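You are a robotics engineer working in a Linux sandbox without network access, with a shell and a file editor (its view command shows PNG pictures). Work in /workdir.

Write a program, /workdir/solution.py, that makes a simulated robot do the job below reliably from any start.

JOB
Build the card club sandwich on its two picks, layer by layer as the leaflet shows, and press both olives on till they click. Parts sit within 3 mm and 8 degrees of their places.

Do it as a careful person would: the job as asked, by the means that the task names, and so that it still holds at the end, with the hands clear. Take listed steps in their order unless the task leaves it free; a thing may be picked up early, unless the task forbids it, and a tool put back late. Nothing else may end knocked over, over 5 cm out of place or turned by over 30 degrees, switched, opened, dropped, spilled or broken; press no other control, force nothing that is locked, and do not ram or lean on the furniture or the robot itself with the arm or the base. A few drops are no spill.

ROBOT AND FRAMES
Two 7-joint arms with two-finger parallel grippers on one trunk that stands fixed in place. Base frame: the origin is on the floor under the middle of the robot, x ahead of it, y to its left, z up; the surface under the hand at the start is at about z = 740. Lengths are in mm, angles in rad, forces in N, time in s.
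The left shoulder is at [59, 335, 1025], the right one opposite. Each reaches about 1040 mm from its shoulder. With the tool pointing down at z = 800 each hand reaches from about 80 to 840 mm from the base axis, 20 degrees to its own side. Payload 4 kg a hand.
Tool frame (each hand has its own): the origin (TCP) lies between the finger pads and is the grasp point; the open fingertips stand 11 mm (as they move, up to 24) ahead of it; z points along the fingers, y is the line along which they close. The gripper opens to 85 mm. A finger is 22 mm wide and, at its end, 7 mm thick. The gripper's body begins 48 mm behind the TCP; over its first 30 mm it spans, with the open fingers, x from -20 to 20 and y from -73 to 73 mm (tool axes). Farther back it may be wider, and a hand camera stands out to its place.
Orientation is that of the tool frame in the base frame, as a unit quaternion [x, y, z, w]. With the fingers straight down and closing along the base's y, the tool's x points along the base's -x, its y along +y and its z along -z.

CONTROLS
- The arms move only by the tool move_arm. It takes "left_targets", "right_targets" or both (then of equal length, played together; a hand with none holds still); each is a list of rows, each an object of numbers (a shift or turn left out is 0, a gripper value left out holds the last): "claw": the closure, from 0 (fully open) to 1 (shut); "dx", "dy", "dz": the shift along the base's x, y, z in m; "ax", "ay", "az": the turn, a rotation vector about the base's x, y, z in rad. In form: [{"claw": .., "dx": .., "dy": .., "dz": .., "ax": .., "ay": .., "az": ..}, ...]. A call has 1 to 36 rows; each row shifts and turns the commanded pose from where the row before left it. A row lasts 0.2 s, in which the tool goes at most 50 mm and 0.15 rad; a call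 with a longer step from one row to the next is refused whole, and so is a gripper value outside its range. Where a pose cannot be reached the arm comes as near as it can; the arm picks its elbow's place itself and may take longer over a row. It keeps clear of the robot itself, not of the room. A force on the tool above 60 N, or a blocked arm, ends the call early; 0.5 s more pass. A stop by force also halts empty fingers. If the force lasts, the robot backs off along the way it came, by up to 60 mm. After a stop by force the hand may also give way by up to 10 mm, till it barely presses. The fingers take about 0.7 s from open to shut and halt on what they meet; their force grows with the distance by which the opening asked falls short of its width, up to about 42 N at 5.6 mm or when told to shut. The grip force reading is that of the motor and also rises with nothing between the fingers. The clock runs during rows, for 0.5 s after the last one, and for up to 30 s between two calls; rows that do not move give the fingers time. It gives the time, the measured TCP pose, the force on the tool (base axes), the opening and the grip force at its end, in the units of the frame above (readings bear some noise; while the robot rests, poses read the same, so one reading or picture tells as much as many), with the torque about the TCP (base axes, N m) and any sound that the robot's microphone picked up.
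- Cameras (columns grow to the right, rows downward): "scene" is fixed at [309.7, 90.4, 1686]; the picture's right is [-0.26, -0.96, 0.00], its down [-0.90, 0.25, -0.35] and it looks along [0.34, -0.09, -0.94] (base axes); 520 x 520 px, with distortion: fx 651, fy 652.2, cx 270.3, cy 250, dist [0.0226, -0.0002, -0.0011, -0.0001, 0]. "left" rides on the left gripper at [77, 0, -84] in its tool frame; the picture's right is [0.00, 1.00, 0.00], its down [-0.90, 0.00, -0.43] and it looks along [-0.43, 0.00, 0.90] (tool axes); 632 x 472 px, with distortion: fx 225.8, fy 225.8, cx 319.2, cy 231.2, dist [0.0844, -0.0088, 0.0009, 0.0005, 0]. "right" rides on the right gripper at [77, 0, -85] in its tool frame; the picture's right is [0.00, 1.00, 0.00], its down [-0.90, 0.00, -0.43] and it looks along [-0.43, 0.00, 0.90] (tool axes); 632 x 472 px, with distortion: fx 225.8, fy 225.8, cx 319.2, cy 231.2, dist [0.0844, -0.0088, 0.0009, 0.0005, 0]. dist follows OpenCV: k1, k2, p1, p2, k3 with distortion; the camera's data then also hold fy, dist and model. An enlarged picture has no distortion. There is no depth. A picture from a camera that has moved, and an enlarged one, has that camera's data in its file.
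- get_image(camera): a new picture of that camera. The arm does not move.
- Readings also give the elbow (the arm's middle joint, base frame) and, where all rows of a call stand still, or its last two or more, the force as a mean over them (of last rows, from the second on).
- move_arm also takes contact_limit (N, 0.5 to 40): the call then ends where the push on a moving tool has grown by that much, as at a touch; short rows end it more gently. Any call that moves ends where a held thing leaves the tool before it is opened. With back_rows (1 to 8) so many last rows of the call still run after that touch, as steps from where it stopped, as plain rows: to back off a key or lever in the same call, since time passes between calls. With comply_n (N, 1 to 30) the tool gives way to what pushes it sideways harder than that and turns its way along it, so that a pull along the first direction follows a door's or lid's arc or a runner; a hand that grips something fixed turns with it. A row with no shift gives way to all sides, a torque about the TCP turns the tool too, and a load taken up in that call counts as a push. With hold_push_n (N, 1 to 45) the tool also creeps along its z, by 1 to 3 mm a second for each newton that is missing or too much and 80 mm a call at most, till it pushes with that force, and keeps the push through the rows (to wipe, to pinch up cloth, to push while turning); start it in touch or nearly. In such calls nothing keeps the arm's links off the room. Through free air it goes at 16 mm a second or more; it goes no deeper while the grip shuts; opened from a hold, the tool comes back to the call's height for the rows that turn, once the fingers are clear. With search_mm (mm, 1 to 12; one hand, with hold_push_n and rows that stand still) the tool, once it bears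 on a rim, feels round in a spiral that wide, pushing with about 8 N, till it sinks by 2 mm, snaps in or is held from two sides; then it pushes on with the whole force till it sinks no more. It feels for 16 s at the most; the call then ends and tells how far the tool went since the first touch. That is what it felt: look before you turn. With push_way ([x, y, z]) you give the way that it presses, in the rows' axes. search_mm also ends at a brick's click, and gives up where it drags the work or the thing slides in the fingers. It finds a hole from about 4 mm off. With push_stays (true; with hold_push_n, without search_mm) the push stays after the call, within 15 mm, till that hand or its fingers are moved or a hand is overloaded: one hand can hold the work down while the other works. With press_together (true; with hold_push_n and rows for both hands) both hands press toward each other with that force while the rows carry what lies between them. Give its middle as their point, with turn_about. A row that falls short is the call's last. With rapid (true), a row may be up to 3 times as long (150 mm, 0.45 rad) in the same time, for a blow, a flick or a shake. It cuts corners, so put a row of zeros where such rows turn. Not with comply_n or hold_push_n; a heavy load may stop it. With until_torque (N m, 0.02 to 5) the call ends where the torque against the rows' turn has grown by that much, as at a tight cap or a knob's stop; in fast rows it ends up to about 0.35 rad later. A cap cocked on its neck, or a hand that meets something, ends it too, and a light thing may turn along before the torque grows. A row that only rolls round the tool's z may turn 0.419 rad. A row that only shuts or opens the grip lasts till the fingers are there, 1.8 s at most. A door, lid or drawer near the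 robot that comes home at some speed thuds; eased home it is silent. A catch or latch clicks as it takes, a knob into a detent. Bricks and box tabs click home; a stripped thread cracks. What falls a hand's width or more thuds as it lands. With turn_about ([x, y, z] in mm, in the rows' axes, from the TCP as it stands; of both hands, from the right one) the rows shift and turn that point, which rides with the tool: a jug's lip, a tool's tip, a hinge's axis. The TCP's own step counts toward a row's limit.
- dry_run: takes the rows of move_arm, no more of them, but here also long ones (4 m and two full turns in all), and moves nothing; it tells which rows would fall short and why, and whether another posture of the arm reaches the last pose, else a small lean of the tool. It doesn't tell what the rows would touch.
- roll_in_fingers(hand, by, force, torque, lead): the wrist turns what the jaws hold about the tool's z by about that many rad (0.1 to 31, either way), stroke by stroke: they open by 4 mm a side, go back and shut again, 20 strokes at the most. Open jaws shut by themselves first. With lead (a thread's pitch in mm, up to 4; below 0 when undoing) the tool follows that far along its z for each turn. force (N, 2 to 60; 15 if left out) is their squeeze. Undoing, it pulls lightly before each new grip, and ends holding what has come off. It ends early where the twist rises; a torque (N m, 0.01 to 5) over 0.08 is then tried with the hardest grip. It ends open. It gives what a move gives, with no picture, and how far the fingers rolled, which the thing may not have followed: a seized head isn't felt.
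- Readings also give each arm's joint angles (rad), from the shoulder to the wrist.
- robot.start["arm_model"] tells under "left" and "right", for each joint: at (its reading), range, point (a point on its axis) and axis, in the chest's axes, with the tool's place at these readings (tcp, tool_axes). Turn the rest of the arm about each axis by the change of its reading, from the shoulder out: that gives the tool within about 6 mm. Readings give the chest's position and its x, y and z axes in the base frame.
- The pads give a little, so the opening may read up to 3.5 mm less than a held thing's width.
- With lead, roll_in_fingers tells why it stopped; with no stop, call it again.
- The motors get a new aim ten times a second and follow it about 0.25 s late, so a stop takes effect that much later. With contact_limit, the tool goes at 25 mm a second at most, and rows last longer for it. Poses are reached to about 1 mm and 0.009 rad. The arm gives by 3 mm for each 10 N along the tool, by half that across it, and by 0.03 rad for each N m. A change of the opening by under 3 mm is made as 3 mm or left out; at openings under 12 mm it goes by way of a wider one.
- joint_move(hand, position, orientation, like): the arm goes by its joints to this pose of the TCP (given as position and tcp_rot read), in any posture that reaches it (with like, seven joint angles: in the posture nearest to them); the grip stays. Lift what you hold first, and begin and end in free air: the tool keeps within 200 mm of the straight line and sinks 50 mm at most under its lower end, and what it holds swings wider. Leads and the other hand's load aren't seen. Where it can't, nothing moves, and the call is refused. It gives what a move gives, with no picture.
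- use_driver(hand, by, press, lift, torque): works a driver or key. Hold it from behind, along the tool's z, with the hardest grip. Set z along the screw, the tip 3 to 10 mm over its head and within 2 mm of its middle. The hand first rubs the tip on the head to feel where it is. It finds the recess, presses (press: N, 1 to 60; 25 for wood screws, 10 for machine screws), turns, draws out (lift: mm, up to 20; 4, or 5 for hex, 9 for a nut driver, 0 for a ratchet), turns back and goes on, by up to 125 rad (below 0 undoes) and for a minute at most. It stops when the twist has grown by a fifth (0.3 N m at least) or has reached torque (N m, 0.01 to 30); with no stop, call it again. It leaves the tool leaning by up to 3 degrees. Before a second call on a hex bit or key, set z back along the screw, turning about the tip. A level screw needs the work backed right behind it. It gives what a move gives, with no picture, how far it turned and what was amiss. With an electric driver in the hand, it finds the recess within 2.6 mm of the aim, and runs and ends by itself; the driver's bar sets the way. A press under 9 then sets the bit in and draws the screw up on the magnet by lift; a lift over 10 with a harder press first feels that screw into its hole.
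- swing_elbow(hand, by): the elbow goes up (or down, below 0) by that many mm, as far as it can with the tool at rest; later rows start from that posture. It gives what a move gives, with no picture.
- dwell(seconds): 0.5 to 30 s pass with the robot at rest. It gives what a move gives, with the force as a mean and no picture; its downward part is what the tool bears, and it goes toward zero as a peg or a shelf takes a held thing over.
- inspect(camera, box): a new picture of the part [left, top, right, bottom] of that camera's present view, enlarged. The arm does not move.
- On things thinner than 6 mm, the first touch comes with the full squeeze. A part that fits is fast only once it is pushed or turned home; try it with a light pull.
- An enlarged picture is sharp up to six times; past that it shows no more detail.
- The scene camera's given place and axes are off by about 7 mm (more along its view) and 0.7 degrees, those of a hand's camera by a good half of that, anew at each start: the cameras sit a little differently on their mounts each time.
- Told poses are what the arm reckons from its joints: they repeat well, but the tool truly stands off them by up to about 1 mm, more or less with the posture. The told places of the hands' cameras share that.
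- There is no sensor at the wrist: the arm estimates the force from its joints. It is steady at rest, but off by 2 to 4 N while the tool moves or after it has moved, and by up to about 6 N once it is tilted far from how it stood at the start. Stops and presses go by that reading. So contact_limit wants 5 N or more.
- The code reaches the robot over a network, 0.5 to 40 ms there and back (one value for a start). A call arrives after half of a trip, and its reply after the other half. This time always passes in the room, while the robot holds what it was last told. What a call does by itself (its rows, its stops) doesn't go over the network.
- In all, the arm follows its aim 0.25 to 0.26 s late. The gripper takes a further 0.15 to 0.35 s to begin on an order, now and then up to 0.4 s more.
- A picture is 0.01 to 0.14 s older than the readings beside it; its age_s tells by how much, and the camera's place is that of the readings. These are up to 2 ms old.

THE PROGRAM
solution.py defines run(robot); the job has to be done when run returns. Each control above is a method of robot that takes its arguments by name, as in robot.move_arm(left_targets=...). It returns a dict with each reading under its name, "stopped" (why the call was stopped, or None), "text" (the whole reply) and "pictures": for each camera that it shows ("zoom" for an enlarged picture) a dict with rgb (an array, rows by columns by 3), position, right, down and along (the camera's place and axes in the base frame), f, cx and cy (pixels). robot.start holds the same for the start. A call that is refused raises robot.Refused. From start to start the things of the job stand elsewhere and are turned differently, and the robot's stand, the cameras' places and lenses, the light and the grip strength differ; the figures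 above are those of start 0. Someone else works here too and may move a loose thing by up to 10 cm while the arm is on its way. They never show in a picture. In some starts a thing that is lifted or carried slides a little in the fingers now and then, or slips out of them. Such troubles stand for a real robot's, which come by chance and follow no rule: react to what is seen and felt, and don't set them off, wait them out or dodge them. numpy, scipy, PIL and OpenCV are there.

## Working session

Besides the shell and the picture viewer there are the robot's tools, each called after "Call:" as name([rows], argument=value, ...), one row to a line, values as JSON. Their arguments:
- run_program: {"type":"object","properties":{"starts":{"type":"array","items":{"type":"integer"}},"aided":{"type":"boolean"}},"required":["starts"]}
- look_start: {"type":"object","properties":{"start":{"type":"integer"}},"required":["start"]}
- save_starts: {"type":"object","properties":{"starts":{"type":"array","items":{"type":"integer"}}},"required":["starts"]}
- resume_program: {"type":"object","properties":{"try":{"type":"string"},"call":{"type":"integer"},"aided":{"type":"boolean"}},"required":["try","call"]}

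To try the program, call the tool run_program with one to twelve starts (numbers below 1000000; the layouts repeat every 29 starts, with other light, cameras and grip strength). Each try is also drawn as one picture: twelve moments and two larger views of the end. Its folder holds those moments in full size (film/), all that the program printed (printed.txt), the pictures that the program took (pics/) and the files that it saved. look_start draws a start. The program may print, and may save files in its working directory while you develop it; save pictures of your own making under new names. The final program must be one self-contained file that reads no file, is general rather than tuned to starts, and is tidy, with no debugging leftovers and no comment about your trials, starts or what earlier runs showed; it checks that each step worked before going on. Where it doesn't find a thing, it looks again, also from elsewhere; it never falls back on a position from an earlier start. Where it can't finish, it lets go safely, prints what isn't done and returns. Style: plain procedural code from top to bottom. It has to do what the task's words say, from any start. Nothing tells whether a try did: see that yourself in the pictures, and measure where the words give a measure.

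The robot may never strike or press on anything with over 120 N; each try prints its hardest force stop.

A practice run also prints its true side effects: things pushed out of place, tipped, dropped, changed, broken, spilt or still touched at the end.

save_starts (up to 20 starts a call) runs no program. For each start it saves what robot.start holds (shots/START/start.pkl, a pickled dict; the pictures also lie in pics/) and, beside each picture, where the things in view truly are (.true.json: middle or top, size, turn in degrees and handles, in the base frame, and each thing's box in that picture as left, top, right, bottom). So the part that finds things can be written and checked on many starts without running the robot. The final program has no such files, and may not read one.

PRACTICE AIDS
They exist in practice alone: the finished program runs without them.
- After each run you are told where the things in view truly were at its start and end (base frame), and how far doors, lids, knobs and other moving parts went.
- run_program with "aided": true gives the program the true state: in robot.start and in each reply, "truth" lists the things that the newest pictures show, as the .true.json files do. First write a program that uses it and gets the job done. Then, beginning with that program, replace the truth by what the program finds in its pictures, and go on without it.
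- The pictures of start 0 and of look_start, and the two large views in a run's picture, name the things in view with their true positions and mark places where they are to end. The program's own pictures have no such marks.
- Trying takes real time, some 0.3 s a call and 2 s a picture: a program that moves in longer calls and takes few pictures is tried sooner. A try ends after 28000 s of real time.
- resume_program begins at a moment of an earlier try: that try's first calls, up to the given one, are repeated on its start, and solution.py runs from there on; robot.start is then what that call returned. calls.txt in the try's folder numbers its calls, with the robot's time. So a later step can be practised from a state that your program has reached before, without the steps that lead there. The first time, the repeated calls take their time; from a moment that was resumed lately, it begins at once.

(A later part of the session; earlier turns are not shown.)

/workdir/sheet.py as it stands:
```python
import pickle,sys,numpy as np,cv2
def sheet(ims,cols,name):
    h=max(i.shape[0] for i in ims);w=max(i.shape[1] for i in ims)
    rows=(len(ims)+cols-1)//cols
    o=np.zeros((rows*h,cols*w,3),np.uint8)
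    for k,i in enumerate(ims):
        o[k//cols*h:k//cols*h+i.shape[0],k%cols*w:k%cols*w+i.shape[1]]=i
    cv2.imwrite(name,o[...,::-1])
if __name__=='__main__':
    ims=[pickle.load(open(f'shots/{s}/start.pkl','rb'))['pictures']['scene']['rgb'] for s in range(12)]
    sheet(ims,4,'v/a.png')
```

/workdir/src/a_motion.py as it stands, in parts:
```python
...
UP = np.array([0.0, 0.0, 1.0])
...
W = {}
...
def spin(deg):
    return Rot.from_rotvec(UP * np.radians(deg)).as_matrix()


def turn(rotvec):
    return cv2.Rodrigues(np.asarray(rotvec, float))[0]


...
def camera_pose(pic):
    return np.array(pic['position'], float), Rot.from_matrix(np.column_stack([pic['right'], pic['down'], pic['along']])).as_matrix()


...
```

Call:
run_program(starts=[13,19,4], aided=true)

```text
start 13: the program ran to its end; ended at 88 s after 48 calls; force stops 0; side effects: none; picture: runs/007_start13/film.png
truly, at the start (base frame, mm): sandwich board with two picks middle [645.0, -40.0, 788.0], turned -90.0 degrees; card lettuce leaf middle [705.0, -290.0, 755.0], turned -82.0 degrees; card tomato round middle [600.0, 110.0, 756.0], turned -102.0 degrees; card onion round middle [600.0, -190.0, 755.0], turned -75.0 degrees; pale card toast middle [705.0, 210.0, 757.0], turned -96.0 degrees; thick card ham middle [600.0, -290.0, 755.0], turned -80.0 degrees; thick card cheese middle [705.0, 110.0, 755.0], turned -104.0 degrees; seeded card toast middle [600.0, 210.0, 757.0], turned -85.0 degrees; wooden olive middle [798.0, -165.0, 749.0], turned -28.0 degrees; wooden olive middle [753.0, -213.0, 754.0], turned -155.0 degrees; sandwich project tray middle [645.0, -40.0, 748.0], turned -90.0 degrees
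truly, at the end (base frame, mm): sandwich board with two picks middle [713.0, -68.0, 788.0], turned -89.0 degrees; card lettuce leaf middle [705.0, -290.0, 755.0], turned -82.0 degrees; card tomato round middle [600.0, 110.0, 756.0], turned -102.0 degrees; card onion round middle [600.0, -190.0, 755.0], turned -75.0 degrees; pale card toast middle [705.0, 210.0, 757.0], turned -96.0 degrees; thick card ham middle [600.0, -290.0, 755.0], turned -80.0 degrees; thick card cheese middle [705.0, 110.0, 755.0], turned -104.0 degrees; seeded card toast middle [600.0, 210.0, 757.0], turned -85.0 degrees; wooden olive middle [798.0, -165.0, 749.0], turned -28.0 degrees; wooden olive middle [752.0, -211.0, 754.0], turned 115.0 degrees
88.   -3.6 902. ] err [-0.3 -0.  -0.4] F [-1.1, -0.5, 1.0] gap 85.2 0.0 j [0.4, 0.6, -0.2, 1.6, 0.3, 0.5, -1.8]  
  t=32.2 l [525.6  36.4 875.9] err [0.4 0.3 0.2] F [-2.0, -1.5, -0.2] gap 85.2 0.0 j [1.3, 0.8, 1.1, 2.3, 0.7, -0.9, -1.0]  
  t=35.3 l [612.3 -19.1 901.9] err [ 0.5 -0.3  0.3] F [-1.8, 0.5, 0.9] gap 85.2 0.1 j [1.0, 0.9, 1.0, 1.3, 2.2, -1.1, -2.6]  
  t=37.7 l [600. 110. 821.] err [-0.1  0.8  0.2] F [-0.4, 0.1, 0.1] gap 85.2 0.0 j [0.9, 0.9, 0.9, 1.7, 2.0, -0.7, -2.2]  
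  t=40.2 l [705. 210. 822.] err [-0.1 -0.8 -0.3] F [0.3, -1.6, 1.3] gap 85.2 0.0 j [0.7, 1.0, 1.0, 1.5, 2.0, -0.9, -2.4]  
  t=42.4 l [705. 110. 820.] err [0.1 0.2 1.2] F [-1.5, -0.4, 0.3] gap 85.2 0.0 j [0.8, 1.0, 1.0, 1.4, 2.0, -0.9, -2.4]  
  t=44.9 l [600. 210. 822.] err [-0.5 -0.2 -0.4] F [-2.1, 0.8, 2.4] gap 85.2 0.2 j [0.8, 0.8, 1.0, 1.9, 1.9, -0.7, -2.1]  
  t=48.5 l [ 400.  470. 1000.] err [ 0.5  1.1 -0.1] F [-1.3, 0.7, 0.3] gap 85.2 0.1 j [0.6, 0.5, 1.5, 1.8, 2.6, -1.3, -2.2]  
  t=51.4 r [ 570. -220. 1020.] err [0.7 0.4 0.1] F [0.4, -1.6, -0.9] gap 85.2 0.2 j [0.2, 0.3, -0.1, 1.7, 0.2, 0.7, -0.5]  
  t=56.0 r [584.6 -70.4 902. ] err [-1.   0.1  1.1] F [-0.2, -1.8, -0.6] gap 85.2 0.0 j [0.1, 0.6, -0.5, 1.7, 0.7, 0.5, 1.0]  
  t=59.8 r [584.6 -70.4 902. ] err [ 0.9 -0.1 -0.6] F [1.2, -0.9, -1.0] gap 85.2 0.1 j [0.3, 0.6, -0.2, 1.7, 0.2, 0.4, -0.2]  
  t=63.5 r [584.6 -70.4 902. ] err [-1.   0.2 -0.4] F [-0.5, -2.3, 0.3] gap 85.2 0.0 j [0.6, 0.5, 0.2, 1.7, -0.3, 0.4, -1.3]  
  t=67.8 r [ 518.4 -103.7  875.9] err [1.3 1.  0.2] F [0.5, -1.6, -1.4] gap 85.2 0.0 j [1.0, 0.6, 0.7, 2.4, 0.5, -0.8, -0.6]  
  t=71.5 r [610.3 -57.5 901.9] err [-0.3 -0.2 -0.2] F [0.6, -2.9, -0.1] gap 85.2 0.1 j [0.4, 0.7, -0.1, 1.4, 0.1, 0.8, -0.1]  
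  t=74.4 r [ 705. -290.  820.] err [-0.5 -0.3 -0.3] F [0.1, -2.2, 1.1] gap 85.2 0.0 j [0.0, 0.8, -0.1, 1.5, 0.1, 0.5, -0.0]  
  t=77.0 r [ 600. -190.  820.] err [-0.2  0.3  0.8] F [0.2, -1.2, 0.4] gap 85.2 0.0 j [0.2, 0.7, -0.1, 1.8, 0.1, 0.3, -0.1]  
  t=79.1 r [ 600. -290.  820.] err [ 0.6  0.4 -0.2] F [-0.3, -1.7, 0.8] gap 85.2 0.1 j [0.0, 0.6, -0.0, 1.9, 0.1, 0.3, -0.1]  
  t=82.2 r [ 798. -165.  814.] err [ 0.7 -0.4  0.7] F [1.0, -1.6, 0.0] gap 85.2 0.1 j [0.2, 1.1, -0.1, 0.9, 0.1, 0.8, -0.0]  
  t=84.2 r [ 753. -213.  819.] err [-0.9  0.1 -0.1] F [0.1, -2.1, -0.6] gap 85.2 0.1 j [0.1, 0.9, -0.1, 1.2, 0.1, 0.6, -0.0]  
  t=88.3 r [ 400. -470. 1000.] err [ 1.  -0.3 -0.2] F [-0.4, -1.2, -1.4] gap 85.2 0.0 j [-0.4, 0.2, -0.0, 1.8, 0.0, 1.2, 0.4]

start 19: the program ran to its end; ended at 59 s after 48 calls; force stops 0; side effects: none; picture: runs/007_start19/film.png
truly, at the start (base frame, mm): sandwich board with two picks middle [695.0, 60.0, 788.0], turned -90.0 degrees; card lettuce leaf middle [755.0, -190.0, 755.0], turned -82.0 degrees; card tomato round middle [650.0, 210.0, 756.0], turned -102.0 degrees; card onion round middle [650.0, -90.0, 755.0], turned -75.0 degrees; pale card toast middle [755.0, 310.0, 757.0], turned -96.0 degrees; thick card ham middle [650.0, -190.0, 755.0], turned -80.0 degrees; thick card cheese middle [755.0, 210.0, 755.0], turned -104.0 degrees; seeded card toast middle [650.0, 310.0, 757.0], turned -85.0 degrees; wooden olive middle [799.0, -31.0, 754.0], turned -55.0 degrees; wooden olive middle [718.0, -92.0, 754.0], turned 105.0 degrees; sandwich project tray middle [695.0, 60.0, 748.0], turned -90.0 degrees
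truly, at the end (base frame, mm): sandwich board with two picks middle [695.0, 60.0, 788.0], turned -90.0 degrees; card lettuce leaf middle [755.0, -190.0, 755.0], turned -82.0 degrees; card tomato round middle [650.0, 210.0, 756.0], turned -102.0 degrees; card onion round middle [650.0, -90.0, 755.0], turned -75.0 degrees; pale card toast middle [755.0, 310.0, 757.0], turned -96.0 degrees; thick card ham middle [650.0, -190.0, 755.0], turned -80.0 degrees; thick card cheese middle [755.0, 210.0, 755.0], turned -104.0 degrees; seeded card toast middle [650.0, 310.0, 757.0], turned -85.0 degrees; wooden olive middle [799.0, -31.0, 754.0], turned -55.0 degrees; wooden olive middle [718.0, -92.0, 754.0], turned 105.0 degrees
  left hand out of reach, approached as far as the arm can: row 2 (row 2: joint 6, 7 at its end (1 is at the shoulder); short by 26.0 mm and 0.122 rad)
  t=17.4 l [755. 210. 820.] err [-303.1  203.6  171.1] F [-1.1, 0.2, 1.1] gap 85.2 0.0 j [0.5, 1.2, 2.2, 1.8, -1.1, 2.0, -3.1]  left hand out of reach, approached as far as the arm can: row 2 (row 2: joint 6, 7 at its end (1 is at the shoulder); short by 31.0 mm and 0.122 rad)
  t=18.4 l [650. 310. 822.] err [-198.1  103.7  168. ] F [-1.2, 0.3, 1.1] gap 85.2 0.0 j [0.5, 1.2, 2.2, 1.8, -1.1, 2.0, -3.1]  left hand out of reach, approached as far as the arm can: row 2 (row 2: joint 6, 7 at its end (1 is at the shoulder); short by 20.0 mm and 0.122 rad)
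  t=19.3 l [ 400.  470. 1000.] err [ 50.2 -55.9 -11.1] F [-1.2, -0.6, 1.1] gap 85.2 0.0 j [0.5, 1.2, 2.2, 1.8, -1.1, 2.0, -3.1]  left hand out of reach, approached as far as the arm can: row 2 (row 2: joint 6, 7 at its end (1 is at the shoulder); short by 4.0 mm and 0.122 rad)
  t=22.2 r [ 570. -220. 1020.] err [ 0.5 -0.1 -0.4] F [-2.8, -0.4, -0.5] gap 85.2 0.0 j [0.2, 0.3, -0.1, 1.7, 0.2, 0.7, -0.4]  
  t=26.8 r [637.6  24.3 902. ] err [-1.4 -0.3  0.1] F [-2.7, -0.5, -0.6] gap 85.2 0.0 j [0.2, 0.8, -0.6, 1.4, 0.7, 0.7, 1.1]  
  t=30.5 r [637.6  24.3 902. ] err [0.  0.1 0.8] F [-1.1, -0.4, -2.4] gap 85.2 0.1 j [0.4, 0.7, -0.2, 1.4, 0.3, 0.6, -0.2]  
  t=34.2 r [637.6  24.3 902. ] err [ 0.6  0.4 -0.8] F [-2.0, -0.5, -2.2] gap 85.2 0.1 j [0.6, 0.7, 0.1, 1.4, -0.2, 0.6, -1.4]  
  t=38.3 r [574.6 -14.8 875.9] err [ 0.2  0.1 -0.4] F [0.1, 0.6, -1.8] gap 85.2 0.1 j [1.0, 0.7, 0.6, 2.1, 0.5, -0.6, -0.7]  
  t=41.5 r [662.   39.5 901.9] err [-0.   0.6  0. ] F [-1.9, -0.3, -0.2] gap 85.2 0.1 j [0.3, 1.0, -0.6, 1.0, 0.6, 1.1, -0.3]  
  t=44.5 r [ 755. -190.  820.] err [-0.6 -0.5 -0.1] F [-1.4, -0.3, -0.7] gap 85.2 0.1 j [-0.0, 1.0, -0.5, 1.2, 0.6, 0.7, -0.4]  
  t=47.0 r [650. -90. 820.] err [-0.8 -0.3  0.1] F [-1.6, 0.6, 0.5] gap 85.2 0.1 j [0.1, 0.9, -0.5, 1.5, 0.7, 0.6, -0.5]  
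  t=49.1 r [ 650. -190.  820.] err [0.8 0.2 0.3] F [-0.9, 0.7, -0.4] gap 85.2 0.0 j [-0.1, 0.8, -0.5, 1.6, 0.7, 0.5, -0.6]  
  t=52.1 r [799. -31. 819.] err [ 0.2 -0.2  0.7] F [-1.8, -0.2, -0.3] gap 85.2 0.1 j [0.2, 1.2, -0.6, 0.6, 0.6, 1.0, -0.2]  
  t=54.3 r [718. -92. 819.] err [-0.5 -0.1 -0.2] F [-1.1, -1.2, -0.7] gap 85.2 0.1 j [0.1, 1.0, -0.5, 1.2, 0.7, 0.7, -0.4]  
  t=58.9 r [ 400. -470. 1000.] err [1.2 1.  0.1] F [-0.2, -0.3, -1.4] gap 85.2 0.1 j [-1.0, 0.3, -0.7, 1.8, 0.2, 1.2, 0.2]

start 4: the program ran to its end; ended at 88 s after 48 calls; force stops 0; side effects: none; picture: runs/007_start4/film.png
truly, at the start (base frame, mm): sandwich board with two picks middle [663.0, -146.0, 788.0], turned 132.0 degrees; card lettuce leaf middle [705.0, -390.0, 755.0], turned -82.0 degrees; card tomato round middle [600.0, 10.0, 756.0], turned -102.0 degrees; card onion round middle [600.0, -290.0, 755.0], turned -75.0 degrees; pale card toast middle [705.0, 110.0, 757.0], turned -96.0 degrees; thick card ham middle [600.0, -390.0, 755.0], turned -80.0 degrees; thick card cheese middle [705.0, 10.0, 755.0], turned -104.0 degrees; seeded card toast middle [600.0, 110.0, 757.0], turned -85.0 degrees; wooden olive middle [726.0, -306.0, 754.0], turned 0.0 degrees; wooden olive middle [765.0, -324.0, 754.0], turned 135.0 degrees; sandwich project tray middle [645.0, -140.0, 748.0], turned -90.0 degrees
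truly, at the end (base frame, mm): sandwich board with two picks middle [663.0, -146.0, 788.0], turned 132.0 degrees; card lettuce leaf middle [705.0, -390.0, 755.0], turned -82.0 degrees; card tomato round middle [600.0, 10.0, 756.0], turned -102.0 degrees; card onion round middle [600.0, -290.0, 755.0], turned -75.0 degrees; pale card toast middle [705.0, 110.0, 757.0], turned -96.0 degrees; thick card ham middle [600.0, -390.0, 755.0], turned -80.0 degrees; thick card cheese middle [705.0, 10.0, 755.0], turned -104.0 degrees; seeded card toast middle [600.0, 110.0, 757.0], turned -85.0 degrees; wooden olive middle [726.0, -306.0, 754.0], turned 0.0 degrees; wooden olive middle [765.0, -324.0, 754.0], turned 135.0 degrees
2. ] err [0.7 1.  0.2] F [0.6, 1.5, 0.2] gap 85.2 0.1 j [0.7, 0.8, 0.0, 1.3, -0.1, 0.7, -1.5]  
  t=32.0 l [552.1 -57.7 875.9] err [ 0.1 -0.7 -0.7] F [0.8, -0.1, -0.3] gap 85.2 0.2 j [1.1, 0.7, 0.6, 2.1, 0.6, -0.6, -0.8]  
  t=35.2 l [ 632.6 -121.8  901.9] err [-0.1 -0.1 -0.5] F [0.4, 1.7, 0.9] gap 85.2 0.1 j [0.4, 1.0, -0.6, 0.8, 0.6, 1.2, -0.3]  
  t=37.6 l [600.  10. 821.] err [-0.6 -0.2  0.1] F [0.6, -0.2, 0.1] gap 85.2 0.0 j [0.2, 0.8, -0.5, 1.5, 0.7, 0.6, -0.6]  
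  t=40.2 l [705. 110. 822.] err [ 0.4 -0.3  0.5] F [-1.7, -1.4, -1.1] gap 85.2 0.0 j [0.1, 0.9, -0.5, 1.3, 0.7, 0.7, -0.4]  
  t=42.4 l [705.  10. 820.] err [0.4 0.2 0. ] F [-0.6, 0.1, -1.6] gap 85.2 0.1 j [0.2, 1.0, -0.5, 1.1, 0.7, 0.8, -0.4]  
  t=45.0 l [600. 110. 822.] err [-0.7  0.5  0.5] F [0.6, -1.3, -1.3] gap 85.2 0.0 j [0.1, 0.7, -0.5, 1.7, 0.7, 0.5, -0.6]  
  t=49.0 l [ 400.  470. 1000.] err [0.2 0.9 0.6] F [0.3, 0.4, 0.8] gap 85.2 0.1 j [-0.9, 0.3, -0.7, 1.8, 0.2, 1.2, 0.2]  
  t=51.9 r [ 570. -220. 1020.] err [0.8 0.  0.1] F [-0.2, -1.7, 0.0] gap 85.2 0.0 j [-0.1, 0.3, -0.5, 1.7, 0.4, 0.8, -0.6]  
  t=56.3 r [ 598.5 -166.2  902. ] err [-0.8  0.4 -0.6] F [-0.9, -2.3, -0.2] gap 85.2 0.1 j [-0.2, 0.6, -0.8, 1.8, 0.9, 0.6, 0.8]  
  t=60.1 r [ 598.5 -166.2  902. ] err [ 0.6 -0.  -0.1] F [-1.2, -1.0, -0.4] gap 85.2 0.0 j [0.0, 0.5, -0.4, 1.8, 0.5, 0.4, -0.4]  
  t=63.9 r [ 598.5 -166.2  902. ] err [ 0.6  0.3 -0.6] F [1.0, -2.1, 0.1] gap 85.2 0.1 j [0.3, 0.5, -0.0, 1.8, 0.0, 0.4, -1.6]  
  t=68.1 r [ 527.7 -188.3  875.9] err [-1.  -0.3 -0.7] F [0.5, -1.5, -0.7] gap 85.2 0.1 j [0.9, 0.7, 0.9, 2.5, 0.6, -0.9, -0.7]  
  t=71.7 r [ 625.9 -157.6  901.9] err [-0.1 -0.4  0.6] F [-0.7, -1.4, -0.8] gap 85.2 0.1 j [0.8, 0.8, 0.9, 1.5, 2.4, -0.9, -2.5]  
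  t=74.7 r [ 705. -390.  820.] err [ 0.2  0.2 -0.5] F [-1.1, -0.9, 0.3] gap 85.2 0.0 j [0.3, 0.9, 0.8, 1.5, 2.1, -0.8, -2.4]  
  t=77.3 r [ 600. -290.  820.] err [-0.6  0.   0.6] F [0.6, -1.8, 0.7] gap 85.2 0.0 j [0.6, 0.7, 0.7, 1.9, 2.0, -0.5, -2.2]  
  t=79.5 r [ 600. -390.  820.] err [ 0.1  0.5 -0.7] F [0.7, -1.3, -0.9] gap 85.2 0.1 j [0.4, 0.7, 0.8, 1.9, 2.0, -0.6, -2.2]  
  t=82.0 r [ 726. -306.  819.] err [ 0.6 -0.2  1.4] F [0.0, -0.4, 0.2] gap 85.2 0.0 j [0.5, 1.0, 0.8, 1.4, 2.2, -0.8, -2.5]  
  t=84.0 r [ 765. -324.  819.] err [-0.4  0.2 -0.8] F [-0.7, -1.0, 0.2] gap 85.2 0.2 j [0.4, 1.0, 0.8, 1.2, 2.2, -0.9, -2.5]  
  t=88.0 r [ 400. -470. 1000.] err [0.8 0.7 0.3] F [0.8, -0.7, -0.6] gap 85.2 0.0 j [0.5, 0.3, 1.2, 1.8, 2.8, -1.2, -2.4]
```

```bash
cd /workdir; cat > pk.py <<'E'
import sys,cv2,numpy as np,pickle
from sheet import sheet
cols=int(sys.argv[1]); sc=float(sys.argv[2])
ims=[]
for f in sys.argv[3:]:
    i=pickle.load(open(f,'rb'))['rgb'].copy()
    if sc!=1: i=cv2.resize(i,None,fx=sc,fy=sc,interpolation=cv2.INTER_AREA if sc<1 else cv2.INTER_CUBIC)
    cv2.putText(i,f.split('/')[-1][:-4],(3,12),0,0.4,(255,255,0),1)
    ims.append(i)
sheet(ims,cols,'v/a.png')
E
python3 pk.py 6 0.5 runs/007_start13/v*.pkl; head -12 runs/007_start13/printed.txt | cut -c1-250
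```

```text
  t=6.0 l [ 400.  470. 1000.] err [ 0.8  0.3 -1.4] F [-1.0, -1.9, -0.4] gap 85.2 0.0 j [-0.8, 0.2, -0.5, 1.8, 0.1, 1.2, 0.3]  
  t=12.1 r [ 400. -470. 1000.] err [1.2 0.7 0.8] F [-1.5, -1.6, 0.8] gap 85.2 0.1 j [-0.4, 0.2, 0.0, 1.8, -0.0, 1.2, 0.4]  
  t=15.4 l [ 570.  130. 1020.] err [1.  0.4 0.2] F [-1.1, -0.1, 0.8] gap 85.2 0.0 j [0.1, 0.4, -0.6, 1.6, 0.6, 0.9, -0.9]  
  t=20.0 l [588.   -3.6 902. ] err [-0.5  0.2 -0.7] F [-1.7, -0.9, 0.4] gap 85.2 0.1 j [0.0, 0.8, -1.0, 1.6, 1.1, 0.8, 0.8]  
  t=23.8 l [588.   -3.6 902. ] err [-0.3  0.3 -0. ] F [-2.6, 0.1, 1.4] gap 85.2 0.2 j [0.2, 0.7, -0.6, 1.6, 0.7, 0.6, -0.6]  
  t=27.5 l [588.   -3.6 902. ] err [-0.3 -0.  -0.4] F [-1.1, -0.5, 1.0] gap 85.2 0.0 j [0.4, 0.6, -0.2, 1.6, 0.3, 0.5, -1.8]  
  t=32.2 l [525.6  36.4 875.9] err [0.4 0.3 0.2] F [-2.0, -1.5, -0.2] gap 85.2 0.0 j [1.3, 0.8, 1.1, 2.3, 0.7, -0.9, -1.0]  
  t=35.3 l [612.3 -19.1 901.9] err [ 0.5 -0.3  0.3] F [-1.8, 0.5, 0.9] gap 85.2 0.1 j [1.0, 0.9, 1.0, 1.3, 2.2, -1.1, -2.6]  
  t=37.7 l [600. 110. 821.] err [-0.1  0.8  0.2] F [-0.4, 0.1, 0.1] gap 85.2 0.0 j [0.9, 0.9, 0.9, 1.7, 2.0, -0.7, -2.2]  
  t=40.2 l [705. 210. 822.] err [-0.1 -0.8 -0.3] F [0.3, -1.6, 1.3] gap 85.2 0.0 j [0.7, 1.0, 1.0, 1.5, 2.0, -0.9, -2.4]  
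  t=42.4 l [705. 110. 820.] err [0.1 0.2 1.2] F [-1.5, -0.4, 0.3] gap 85.2 0.0 j [0.8, 1.0, 1.0, 1.4, 2.0, -0.9, -2.4]  
  t=44.9 l [600. 210. 822.] err [-0.5 -0.2 -0.4] F [-2.1, 0.8, 2.4] gap 85.2 0.2 j [0.8, 0.8, 1.0, 1.9, 1.9, -0.7, -2.1]  
```

View /workdir/v/a.png

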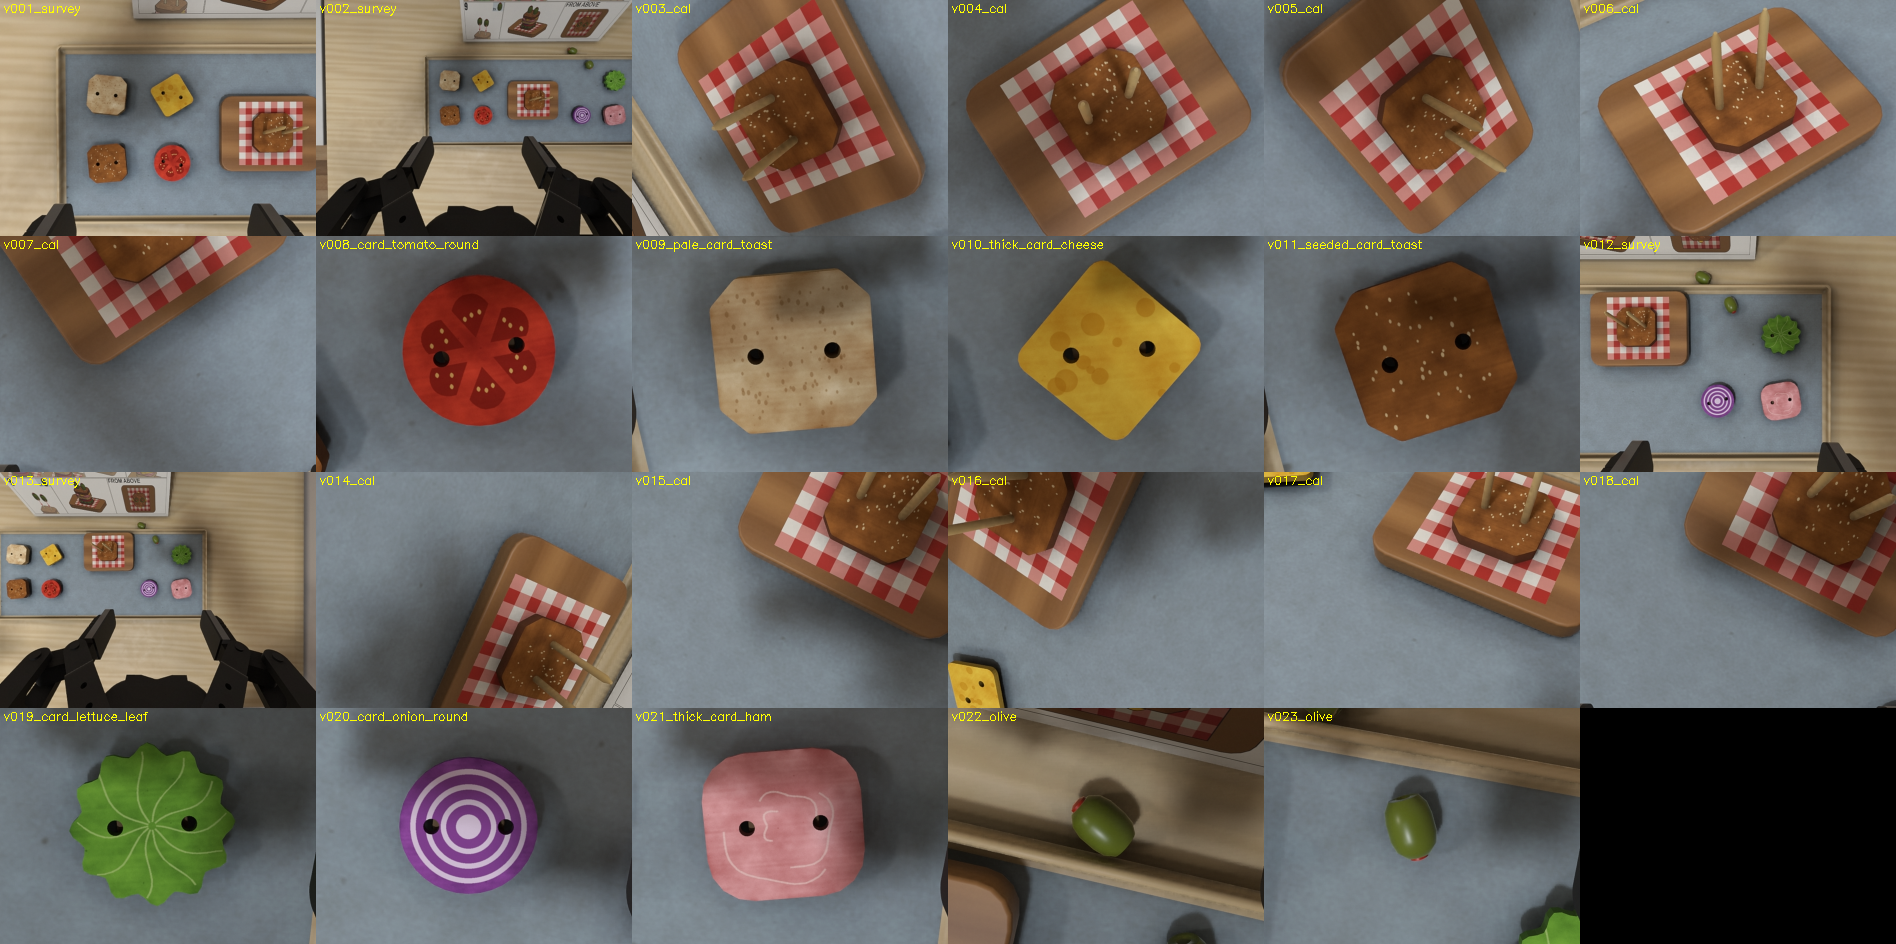

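```bash
cd /workdir; cat > src/b_camera.py <<'E'


def camera(view, fix=None):
    """Place and axes of the camera, corrected for how it sits on its mount."""
    fix = W['fix'][view['hand']] if fix is None else fix
    c, C = view['told']
    return c + C @ fix[:3], C @ turn(fix[3:])


def project(view, points, fix=None):
    c, C = camera(view, fix)
    q = (points - c) @ C
    return view['mid'] + view['f'] * q[..., :2] / np.maximum(q[..., 2:], 1.0)


def on_level(view, pixels, z):
    c, C = camera(view)
    rays = np.concatenate([(pixels - view['mid']) / view['f'], np.ones(pixels.shape[:-1] + (1,))], -1) @ C.T
    return c + rays * (z - c[2]) / np.minimum(rays[..., 2:], -1e-3)


def colours(view, pixels):
    if 'smooth' not in view:
        view['smooth'] = cv2.GaussianBlur(view['rgb'].astype(np.float32), (0, 0), 0.8)
    grid = pixels.reshape(-1, pixels.shape[-2], 2).astype(np.float32)
    return cv2.remap(view['smooth'], grid[..., 0], grid[..., 1], cv2.INTER_LINEAR,
                     borderMode=cv2.BORDER_REPLICATE).reshape(pixels.shape[:-1] + (3,))
E
cat > off.py <<'E'
import pickle,glob,sys,os
src=''.join(open(f).read() for f in sorted(glob.glob('/workdir/src/[a-s]_*.py')))
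exec(src)
from sheet import sheet
W['fix']={'left':np.zeros(6),'right':np.zeros(6)}
def load(f,usefix=True):
    v=pickle.load(open(f,'rb'))
    if usefix: W['fix'][v['hand']]=v['fix']
    return v
def rect(v,p,R,half,res):
    a=np.arange(-half,half+1e-6,res)
    X,Y=np.meshgrid(a,-a)
    return colours(v,project(v,p+X[...,None]*R[:,0]+Y[...,None]*R[:,1])).clip(0,255).astype(np.uint8)
E
python3 - <<'E'
exec(open('off.py').read())
ims=[]
for f,p,y in (('runs/007_start13/v004_cal.pkl',[645,-40,757],-90),('runs/007_start4/v004_cal.pkl',[663,-146,757],132)):
    ims.append(rect(load(f),np.array(p),spin(y),85,0.2))
sheet(ims,2,'v/a.png')
E
```

```text
(no output)
```

View /workdir/v/a.png

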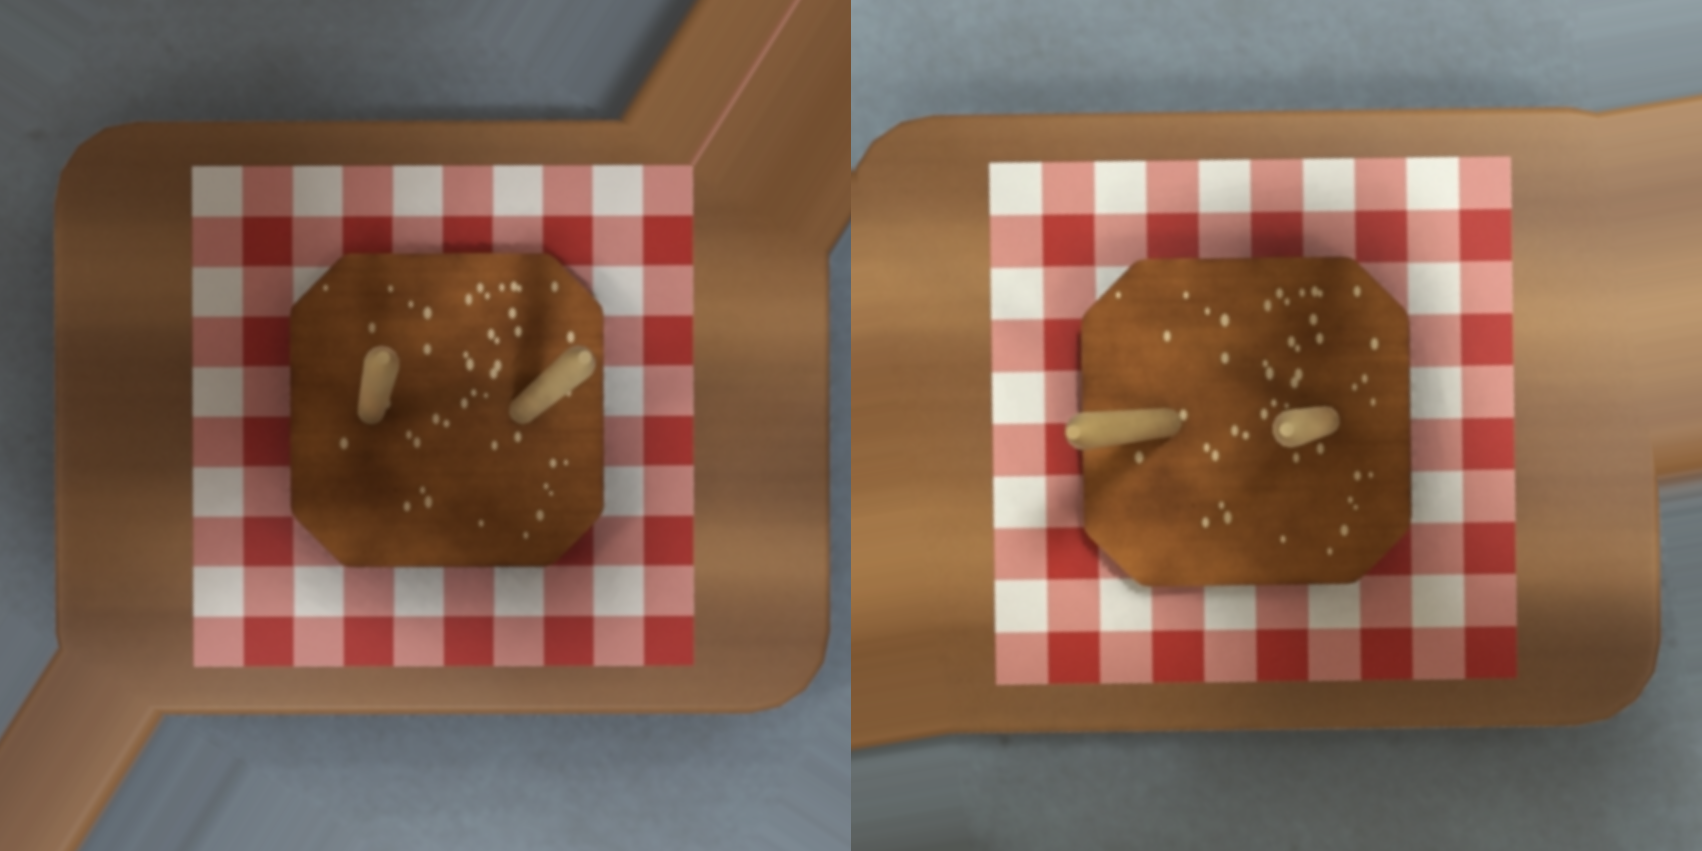

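```bash
cd /workdir; cat > col.py <<'E'
exec(open('off.py').read())
import json
rows={}
for s in range(40):
    d=pickle.load(open(f'shots/{s}/start.pkl','rb'))
    for cam in ('left','right'):
        pic=d['pictures'][cam]
        T=json.load(open(f'shots/{s}/pics/000_{cam}.true.json'))['things']
        tr=[t for t in T if 'tray' in t['name']]
        if not tr: continue
        c,C=camera_pose(pic)
        def col(P,r=1):
            q=(np.array(P,float)-c)@C
            if q[2]<50: return None
            uv=cv2.projectPoints(q[None],np.zeros(3),np.zeros(3),np.array([[pic['f'],0,pic['cx']],[0,pic['fy'],pic['cy']],[0,0,1]]),pic['dist'])[0].ravel()
            u,v=np.round(uv).astype(int)
            if not(40<u<590 and 10<v<275): return None
            return np.median(pic['rgb'][v-r:v+r+1,u-r:u+r+1].reshape(-1,3),0)+1
        tc=np.array(tr[0]['centre']);ts=[col(tc+[-100,y,-3],3) for y in (-200,-100,100,200)]
        ts=[t for t in ts if t is not None]
        if not ts: continue
        t0=np.median(ts,0)
        def f(x): return np.array([np.log(x[0]/x[1]),np.log(x[2]/x[1]),np.log(x[1])])
        rows.setdefault('tray abs',[]).append(f(t0))
        x=col(tc+[-180,0,-8],3)
        if x is not None: rows.setdefault('table',[]).append(f(x)-f(t0))
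        for t in T:
            if 'card' in t['name'] or 'olive' in t['name']:
                x=col(t['centre'],4 if 'card' in t['name'] else 1)
                if x is not None: rows.setdefault(t['name'],[]).append(f(x)-f(t0))
for k,v in rows.items():
    print('%20s'%k,len(v),*[np.round(np.percentile(np.array(v)[:,i],[0,5,50,95,100]),2) for i in range(3)])
E
python3 col.py
```

```text
            tray abs 77 [-0.15 -0.12 -0.06 -0.01  0.06] [-0.08 -0.04  0.03  0.09  0.11] [4.58 4.68 4.93 5.1  5.11]
               table 77 [0.16 0.18 0.19 0.21 0.22] [-0.32 -0.3  -0.27 -0.25 -0.24] [0.13 0.15 0.23 0.34 0.6 ]
   card tomato round 71 [0.4  1.22 1.32 1.38 1.4 ] [-0.42 -0.39 -0.35 -0.31 -0.18] [-1.21 -1.17 -1.06 -0.9  -0.58]
    card onion round 59 [0.33 0.33 0.39 0.46 0.5 ] [0.23 0.23 0.27 0.32 0.37] [-0.81 -0.74 -0.36 -0.09 -0.08]
   seeded card toast 64 [0.51 0.52 0.55 0.58 0.6 ] [-0.83 -0.8  -0.74 -0.7  -0.69] [-1.11 -0.79 -0.49 -0.34 -0.2 ]
   card lettuce leaf 3 [-0.26 -0.25 -0.23 -0.21 -0.21] [-1.19 -1.18 -1.14 -1.06 -1.05] [-0.54 -0.53 -0.49 -0.31 -0.29]
      thick card ham 40 [0.16 0.45 0.51 0.57 0.58] [-0.11 -0.11 -0.06 -0.05 -0.04] [-0.78 -0.61 -0.33 -0.08 -0.01]
   thick card cheese 4 [0.29 0.29 0.3  0.31 0.31] [-1.19 -1.19 -1.17 -1.13 -1.12] [0.2  0.2  0.21 0.23 0.23]
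        wooden olive 6 [-0.03 -0.03  0.01  0.03  0.03] [-0.98 -0.96 -0.84 -0.19 -0.  ] [-1.31 -1.21 -0.74 -0.12 -0.05]
     pale card toast 3 [0.21 0.21 0.21 0.23 0.23] [-0.33 -0.33 -0.3  -0.29 -0.29] [0.03 0.05 0.25 0.27 0.27]
```

```bash
cd /workdir; cat > cal0.py <<'E'
exec(open('off.py').read())
def edge_search(view, points, across, reach, weights):
    px = project(view, points)
    tang = project(view, points + 0.5*np.cross(UP,across)) - px
    n = np.stack([tang[:,1],-tang[:,0]],1); n/=np.linalg.norm(n,axis=1)[:,None]
    s = ((project(view, points+across)-px)*n).sum(1)
    n*=np.sign(s)[:,None]
    k=int(np.ceil(reach*np.abs(s).mean()))+2
    t=np.arange(-k,k+1)
    prof=colours(view,px[:,None]+n[:,None]*t[None,:,None])
    g=((prof[:,2:]-prof[:,:-2])*weights[:,None]).sum(2)
    i=np.argmax(g[:,1:-1],1)+1; r=np.arange(len(i))
    a,b,c=g[r,i-1],g[r,i],g[r,i+1]
    off=t[i+1]+np.clip(0.5*(a-c)/np.minimum(a-2*b+c,-1e-6),-1,1)
    ok=(b>8)&(b>=a)&(b>=c)&(px>k).all(1)&(px<np.array([632,472])-k).all(1)
    return px+n*off[:,None],n,ok
def napkin(size):
    P=[];N=[];S=[]
    cell=size/10
    for line in range(1,10):
        for j in range(10):
            for fr in (.3,.7):
                a=-size/2+line*cell;b=-size/2+(j+fr)*cell
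                if max(abs(a),abs(b))<33: continue
                sg=-1 if line%2 else 1
                P+=[[a,b,0],[b,-a,0]];N+=[[1,0,0],[0,-1,0]];S+=[sg,sg]
    return np.array(P),np.array(N,float),np.array(S)[:,None]*np.array([0,1.,0])
def coarse(v,p,yaw):
    best=None
    a=np.arange(-65,66,1.);X,Y=np.meshgrid(a,a);R=spin(yaw)
    g=np.log(colours(v,project(v,p+X[...,None]*R[:,0]+Y[...,None]*R[:,1]))[...,1]+10)
    g-=cv2.blur(g,(20,20))
    b=np.arange(-49.5,50,1.);X,Y=np.meshgrid(b,b)
    T=1-(np.floor((X+50)/10)%2+np.floor((50-Y)/10)%2);T[(abs(X)<30)&(abs(Y)<30)]=0
    m=cv2.matchTemplate(g,T.astype(np.float32),cv2.TM_CCORR)
    j,i=np.unravel_index(m.argmax(),m.shape)
    return p+R@[i-15.5,j-15.5,0]
def calib(vs,p,yaw,size=100,free=False):
    obs=[]
    P,N,S=napkin(size)
    for v in vs:
        x=np.r_[coarse(v,p,yaw),yaw]
        for reach in (3,2,1):
            q,n,ok=edge_search(v,P@spin(x[3]).T+x[:3],N@spin(x[3]).T,reach,S)
            f=lambda x:((project(v,P@spin(x[3]).T+x[:3])-q)*n).sum(1)[ok]
            r=least_squares(f,x,loss='soft_l1');x=r.x
        good=ok.copy();good[ok]=np.abs(r.fun)<1.5
        obs.append((v,q[good],n[good],P[good]))
        #print(np.round(x,2),good.sum(),np.std(r.fun[np.abs(r.fun)<1.5]).round(2))
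    def f(x):
        return np.concatenate([((project(v,x[10]*Q@spin(x[9]).T+x[6:9],x[:6])-q)*n).sum(1) for v,q,n,Q in obs]+[[(x[10]-1)*(1 if free else 1e5)],x[:3]/4,x[3:6]/0.007])
    r=least_squares(f,np.r_[np.zeros(6),p,yaw,1],x_scale=[1,1,1,.005,.005,.005,1,1,1,1,.01])
    print('fix',r.x[:3].round(2),np.degrees(r.x[3:6]).round(2),'board',r.x[6:10].round(2),'scale',r.x[10].round(4),'rms',r.fun.std().round(2))
    return r.x
if __name__=='__main__':
  for run,hand,ids,p,yaw in (('13','left',[3,4,5,6],[645,-40,757],-90),('4','left',[3,4,5,6,7],[663,-146,757],132),('4','right',[14,15,16,17,18],[663,-146,757],132),('19','right',[14,15,16,17,18],[695,60,757],-90)):
    vs=[load(f'runs/007_start{run}/v{i:03d}_cal.pkl') for i in ids]
    for free in (True,False): x=calib(vs,np.array(p,float),yaw,free=free)
    pickle.dump(x,open(f'v/fix_{run}_{hand}.pkl','wb'))
E
python3 cal0.py
```

```text
fix [-2.69  2.49  0.67] [-0.11  0.07  0.27] board [644.62 -39.5  764.07 -90.12] scale 0.9695 rms 0.26
fix [-2.75  4.2  -7.79] [-0.04  0.07  0.26] board [644.5  -39.39 764.71 -90.12] scale 1.0 rms 0.29
fix [-1.65  1.33  8.55] [ 0.16 -0.12 -0.29] board [ 664.23 -146.03  765.85  133.  ] scale 0.972 rms 0.54
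fix [-1.66  2.87  1.02] [ 0.22 -0.12 -0.3 ] board [ 664.08 -145.88  766.56  133.01] scale 1.0 rms 0.56
fix [ 1.07  0.6  -6.53] [-0.    0.03  0.2 ] board [ 663.35 -146.34  763.64  132.19] scale 0.9685 rms 0.26
fix [  1.14   2.39 -15.58] [0.07 0.02 0.17] board [ 663.09 -146.39  764.5   132.22] scale 1.0 rms 0.29
fix [-0.61  0.78  2.86] [-0.32  0.06  0.42] board [694.71  60.39 761.93 -90.3 ] scale 0.9535 rms 0.25
fix [ -0.77   3.43 -10.22] [-0.22  0.08  0.5 ] board [694.39  60.2  763.06 -90.39] scale 1.0 rms 0.32
```

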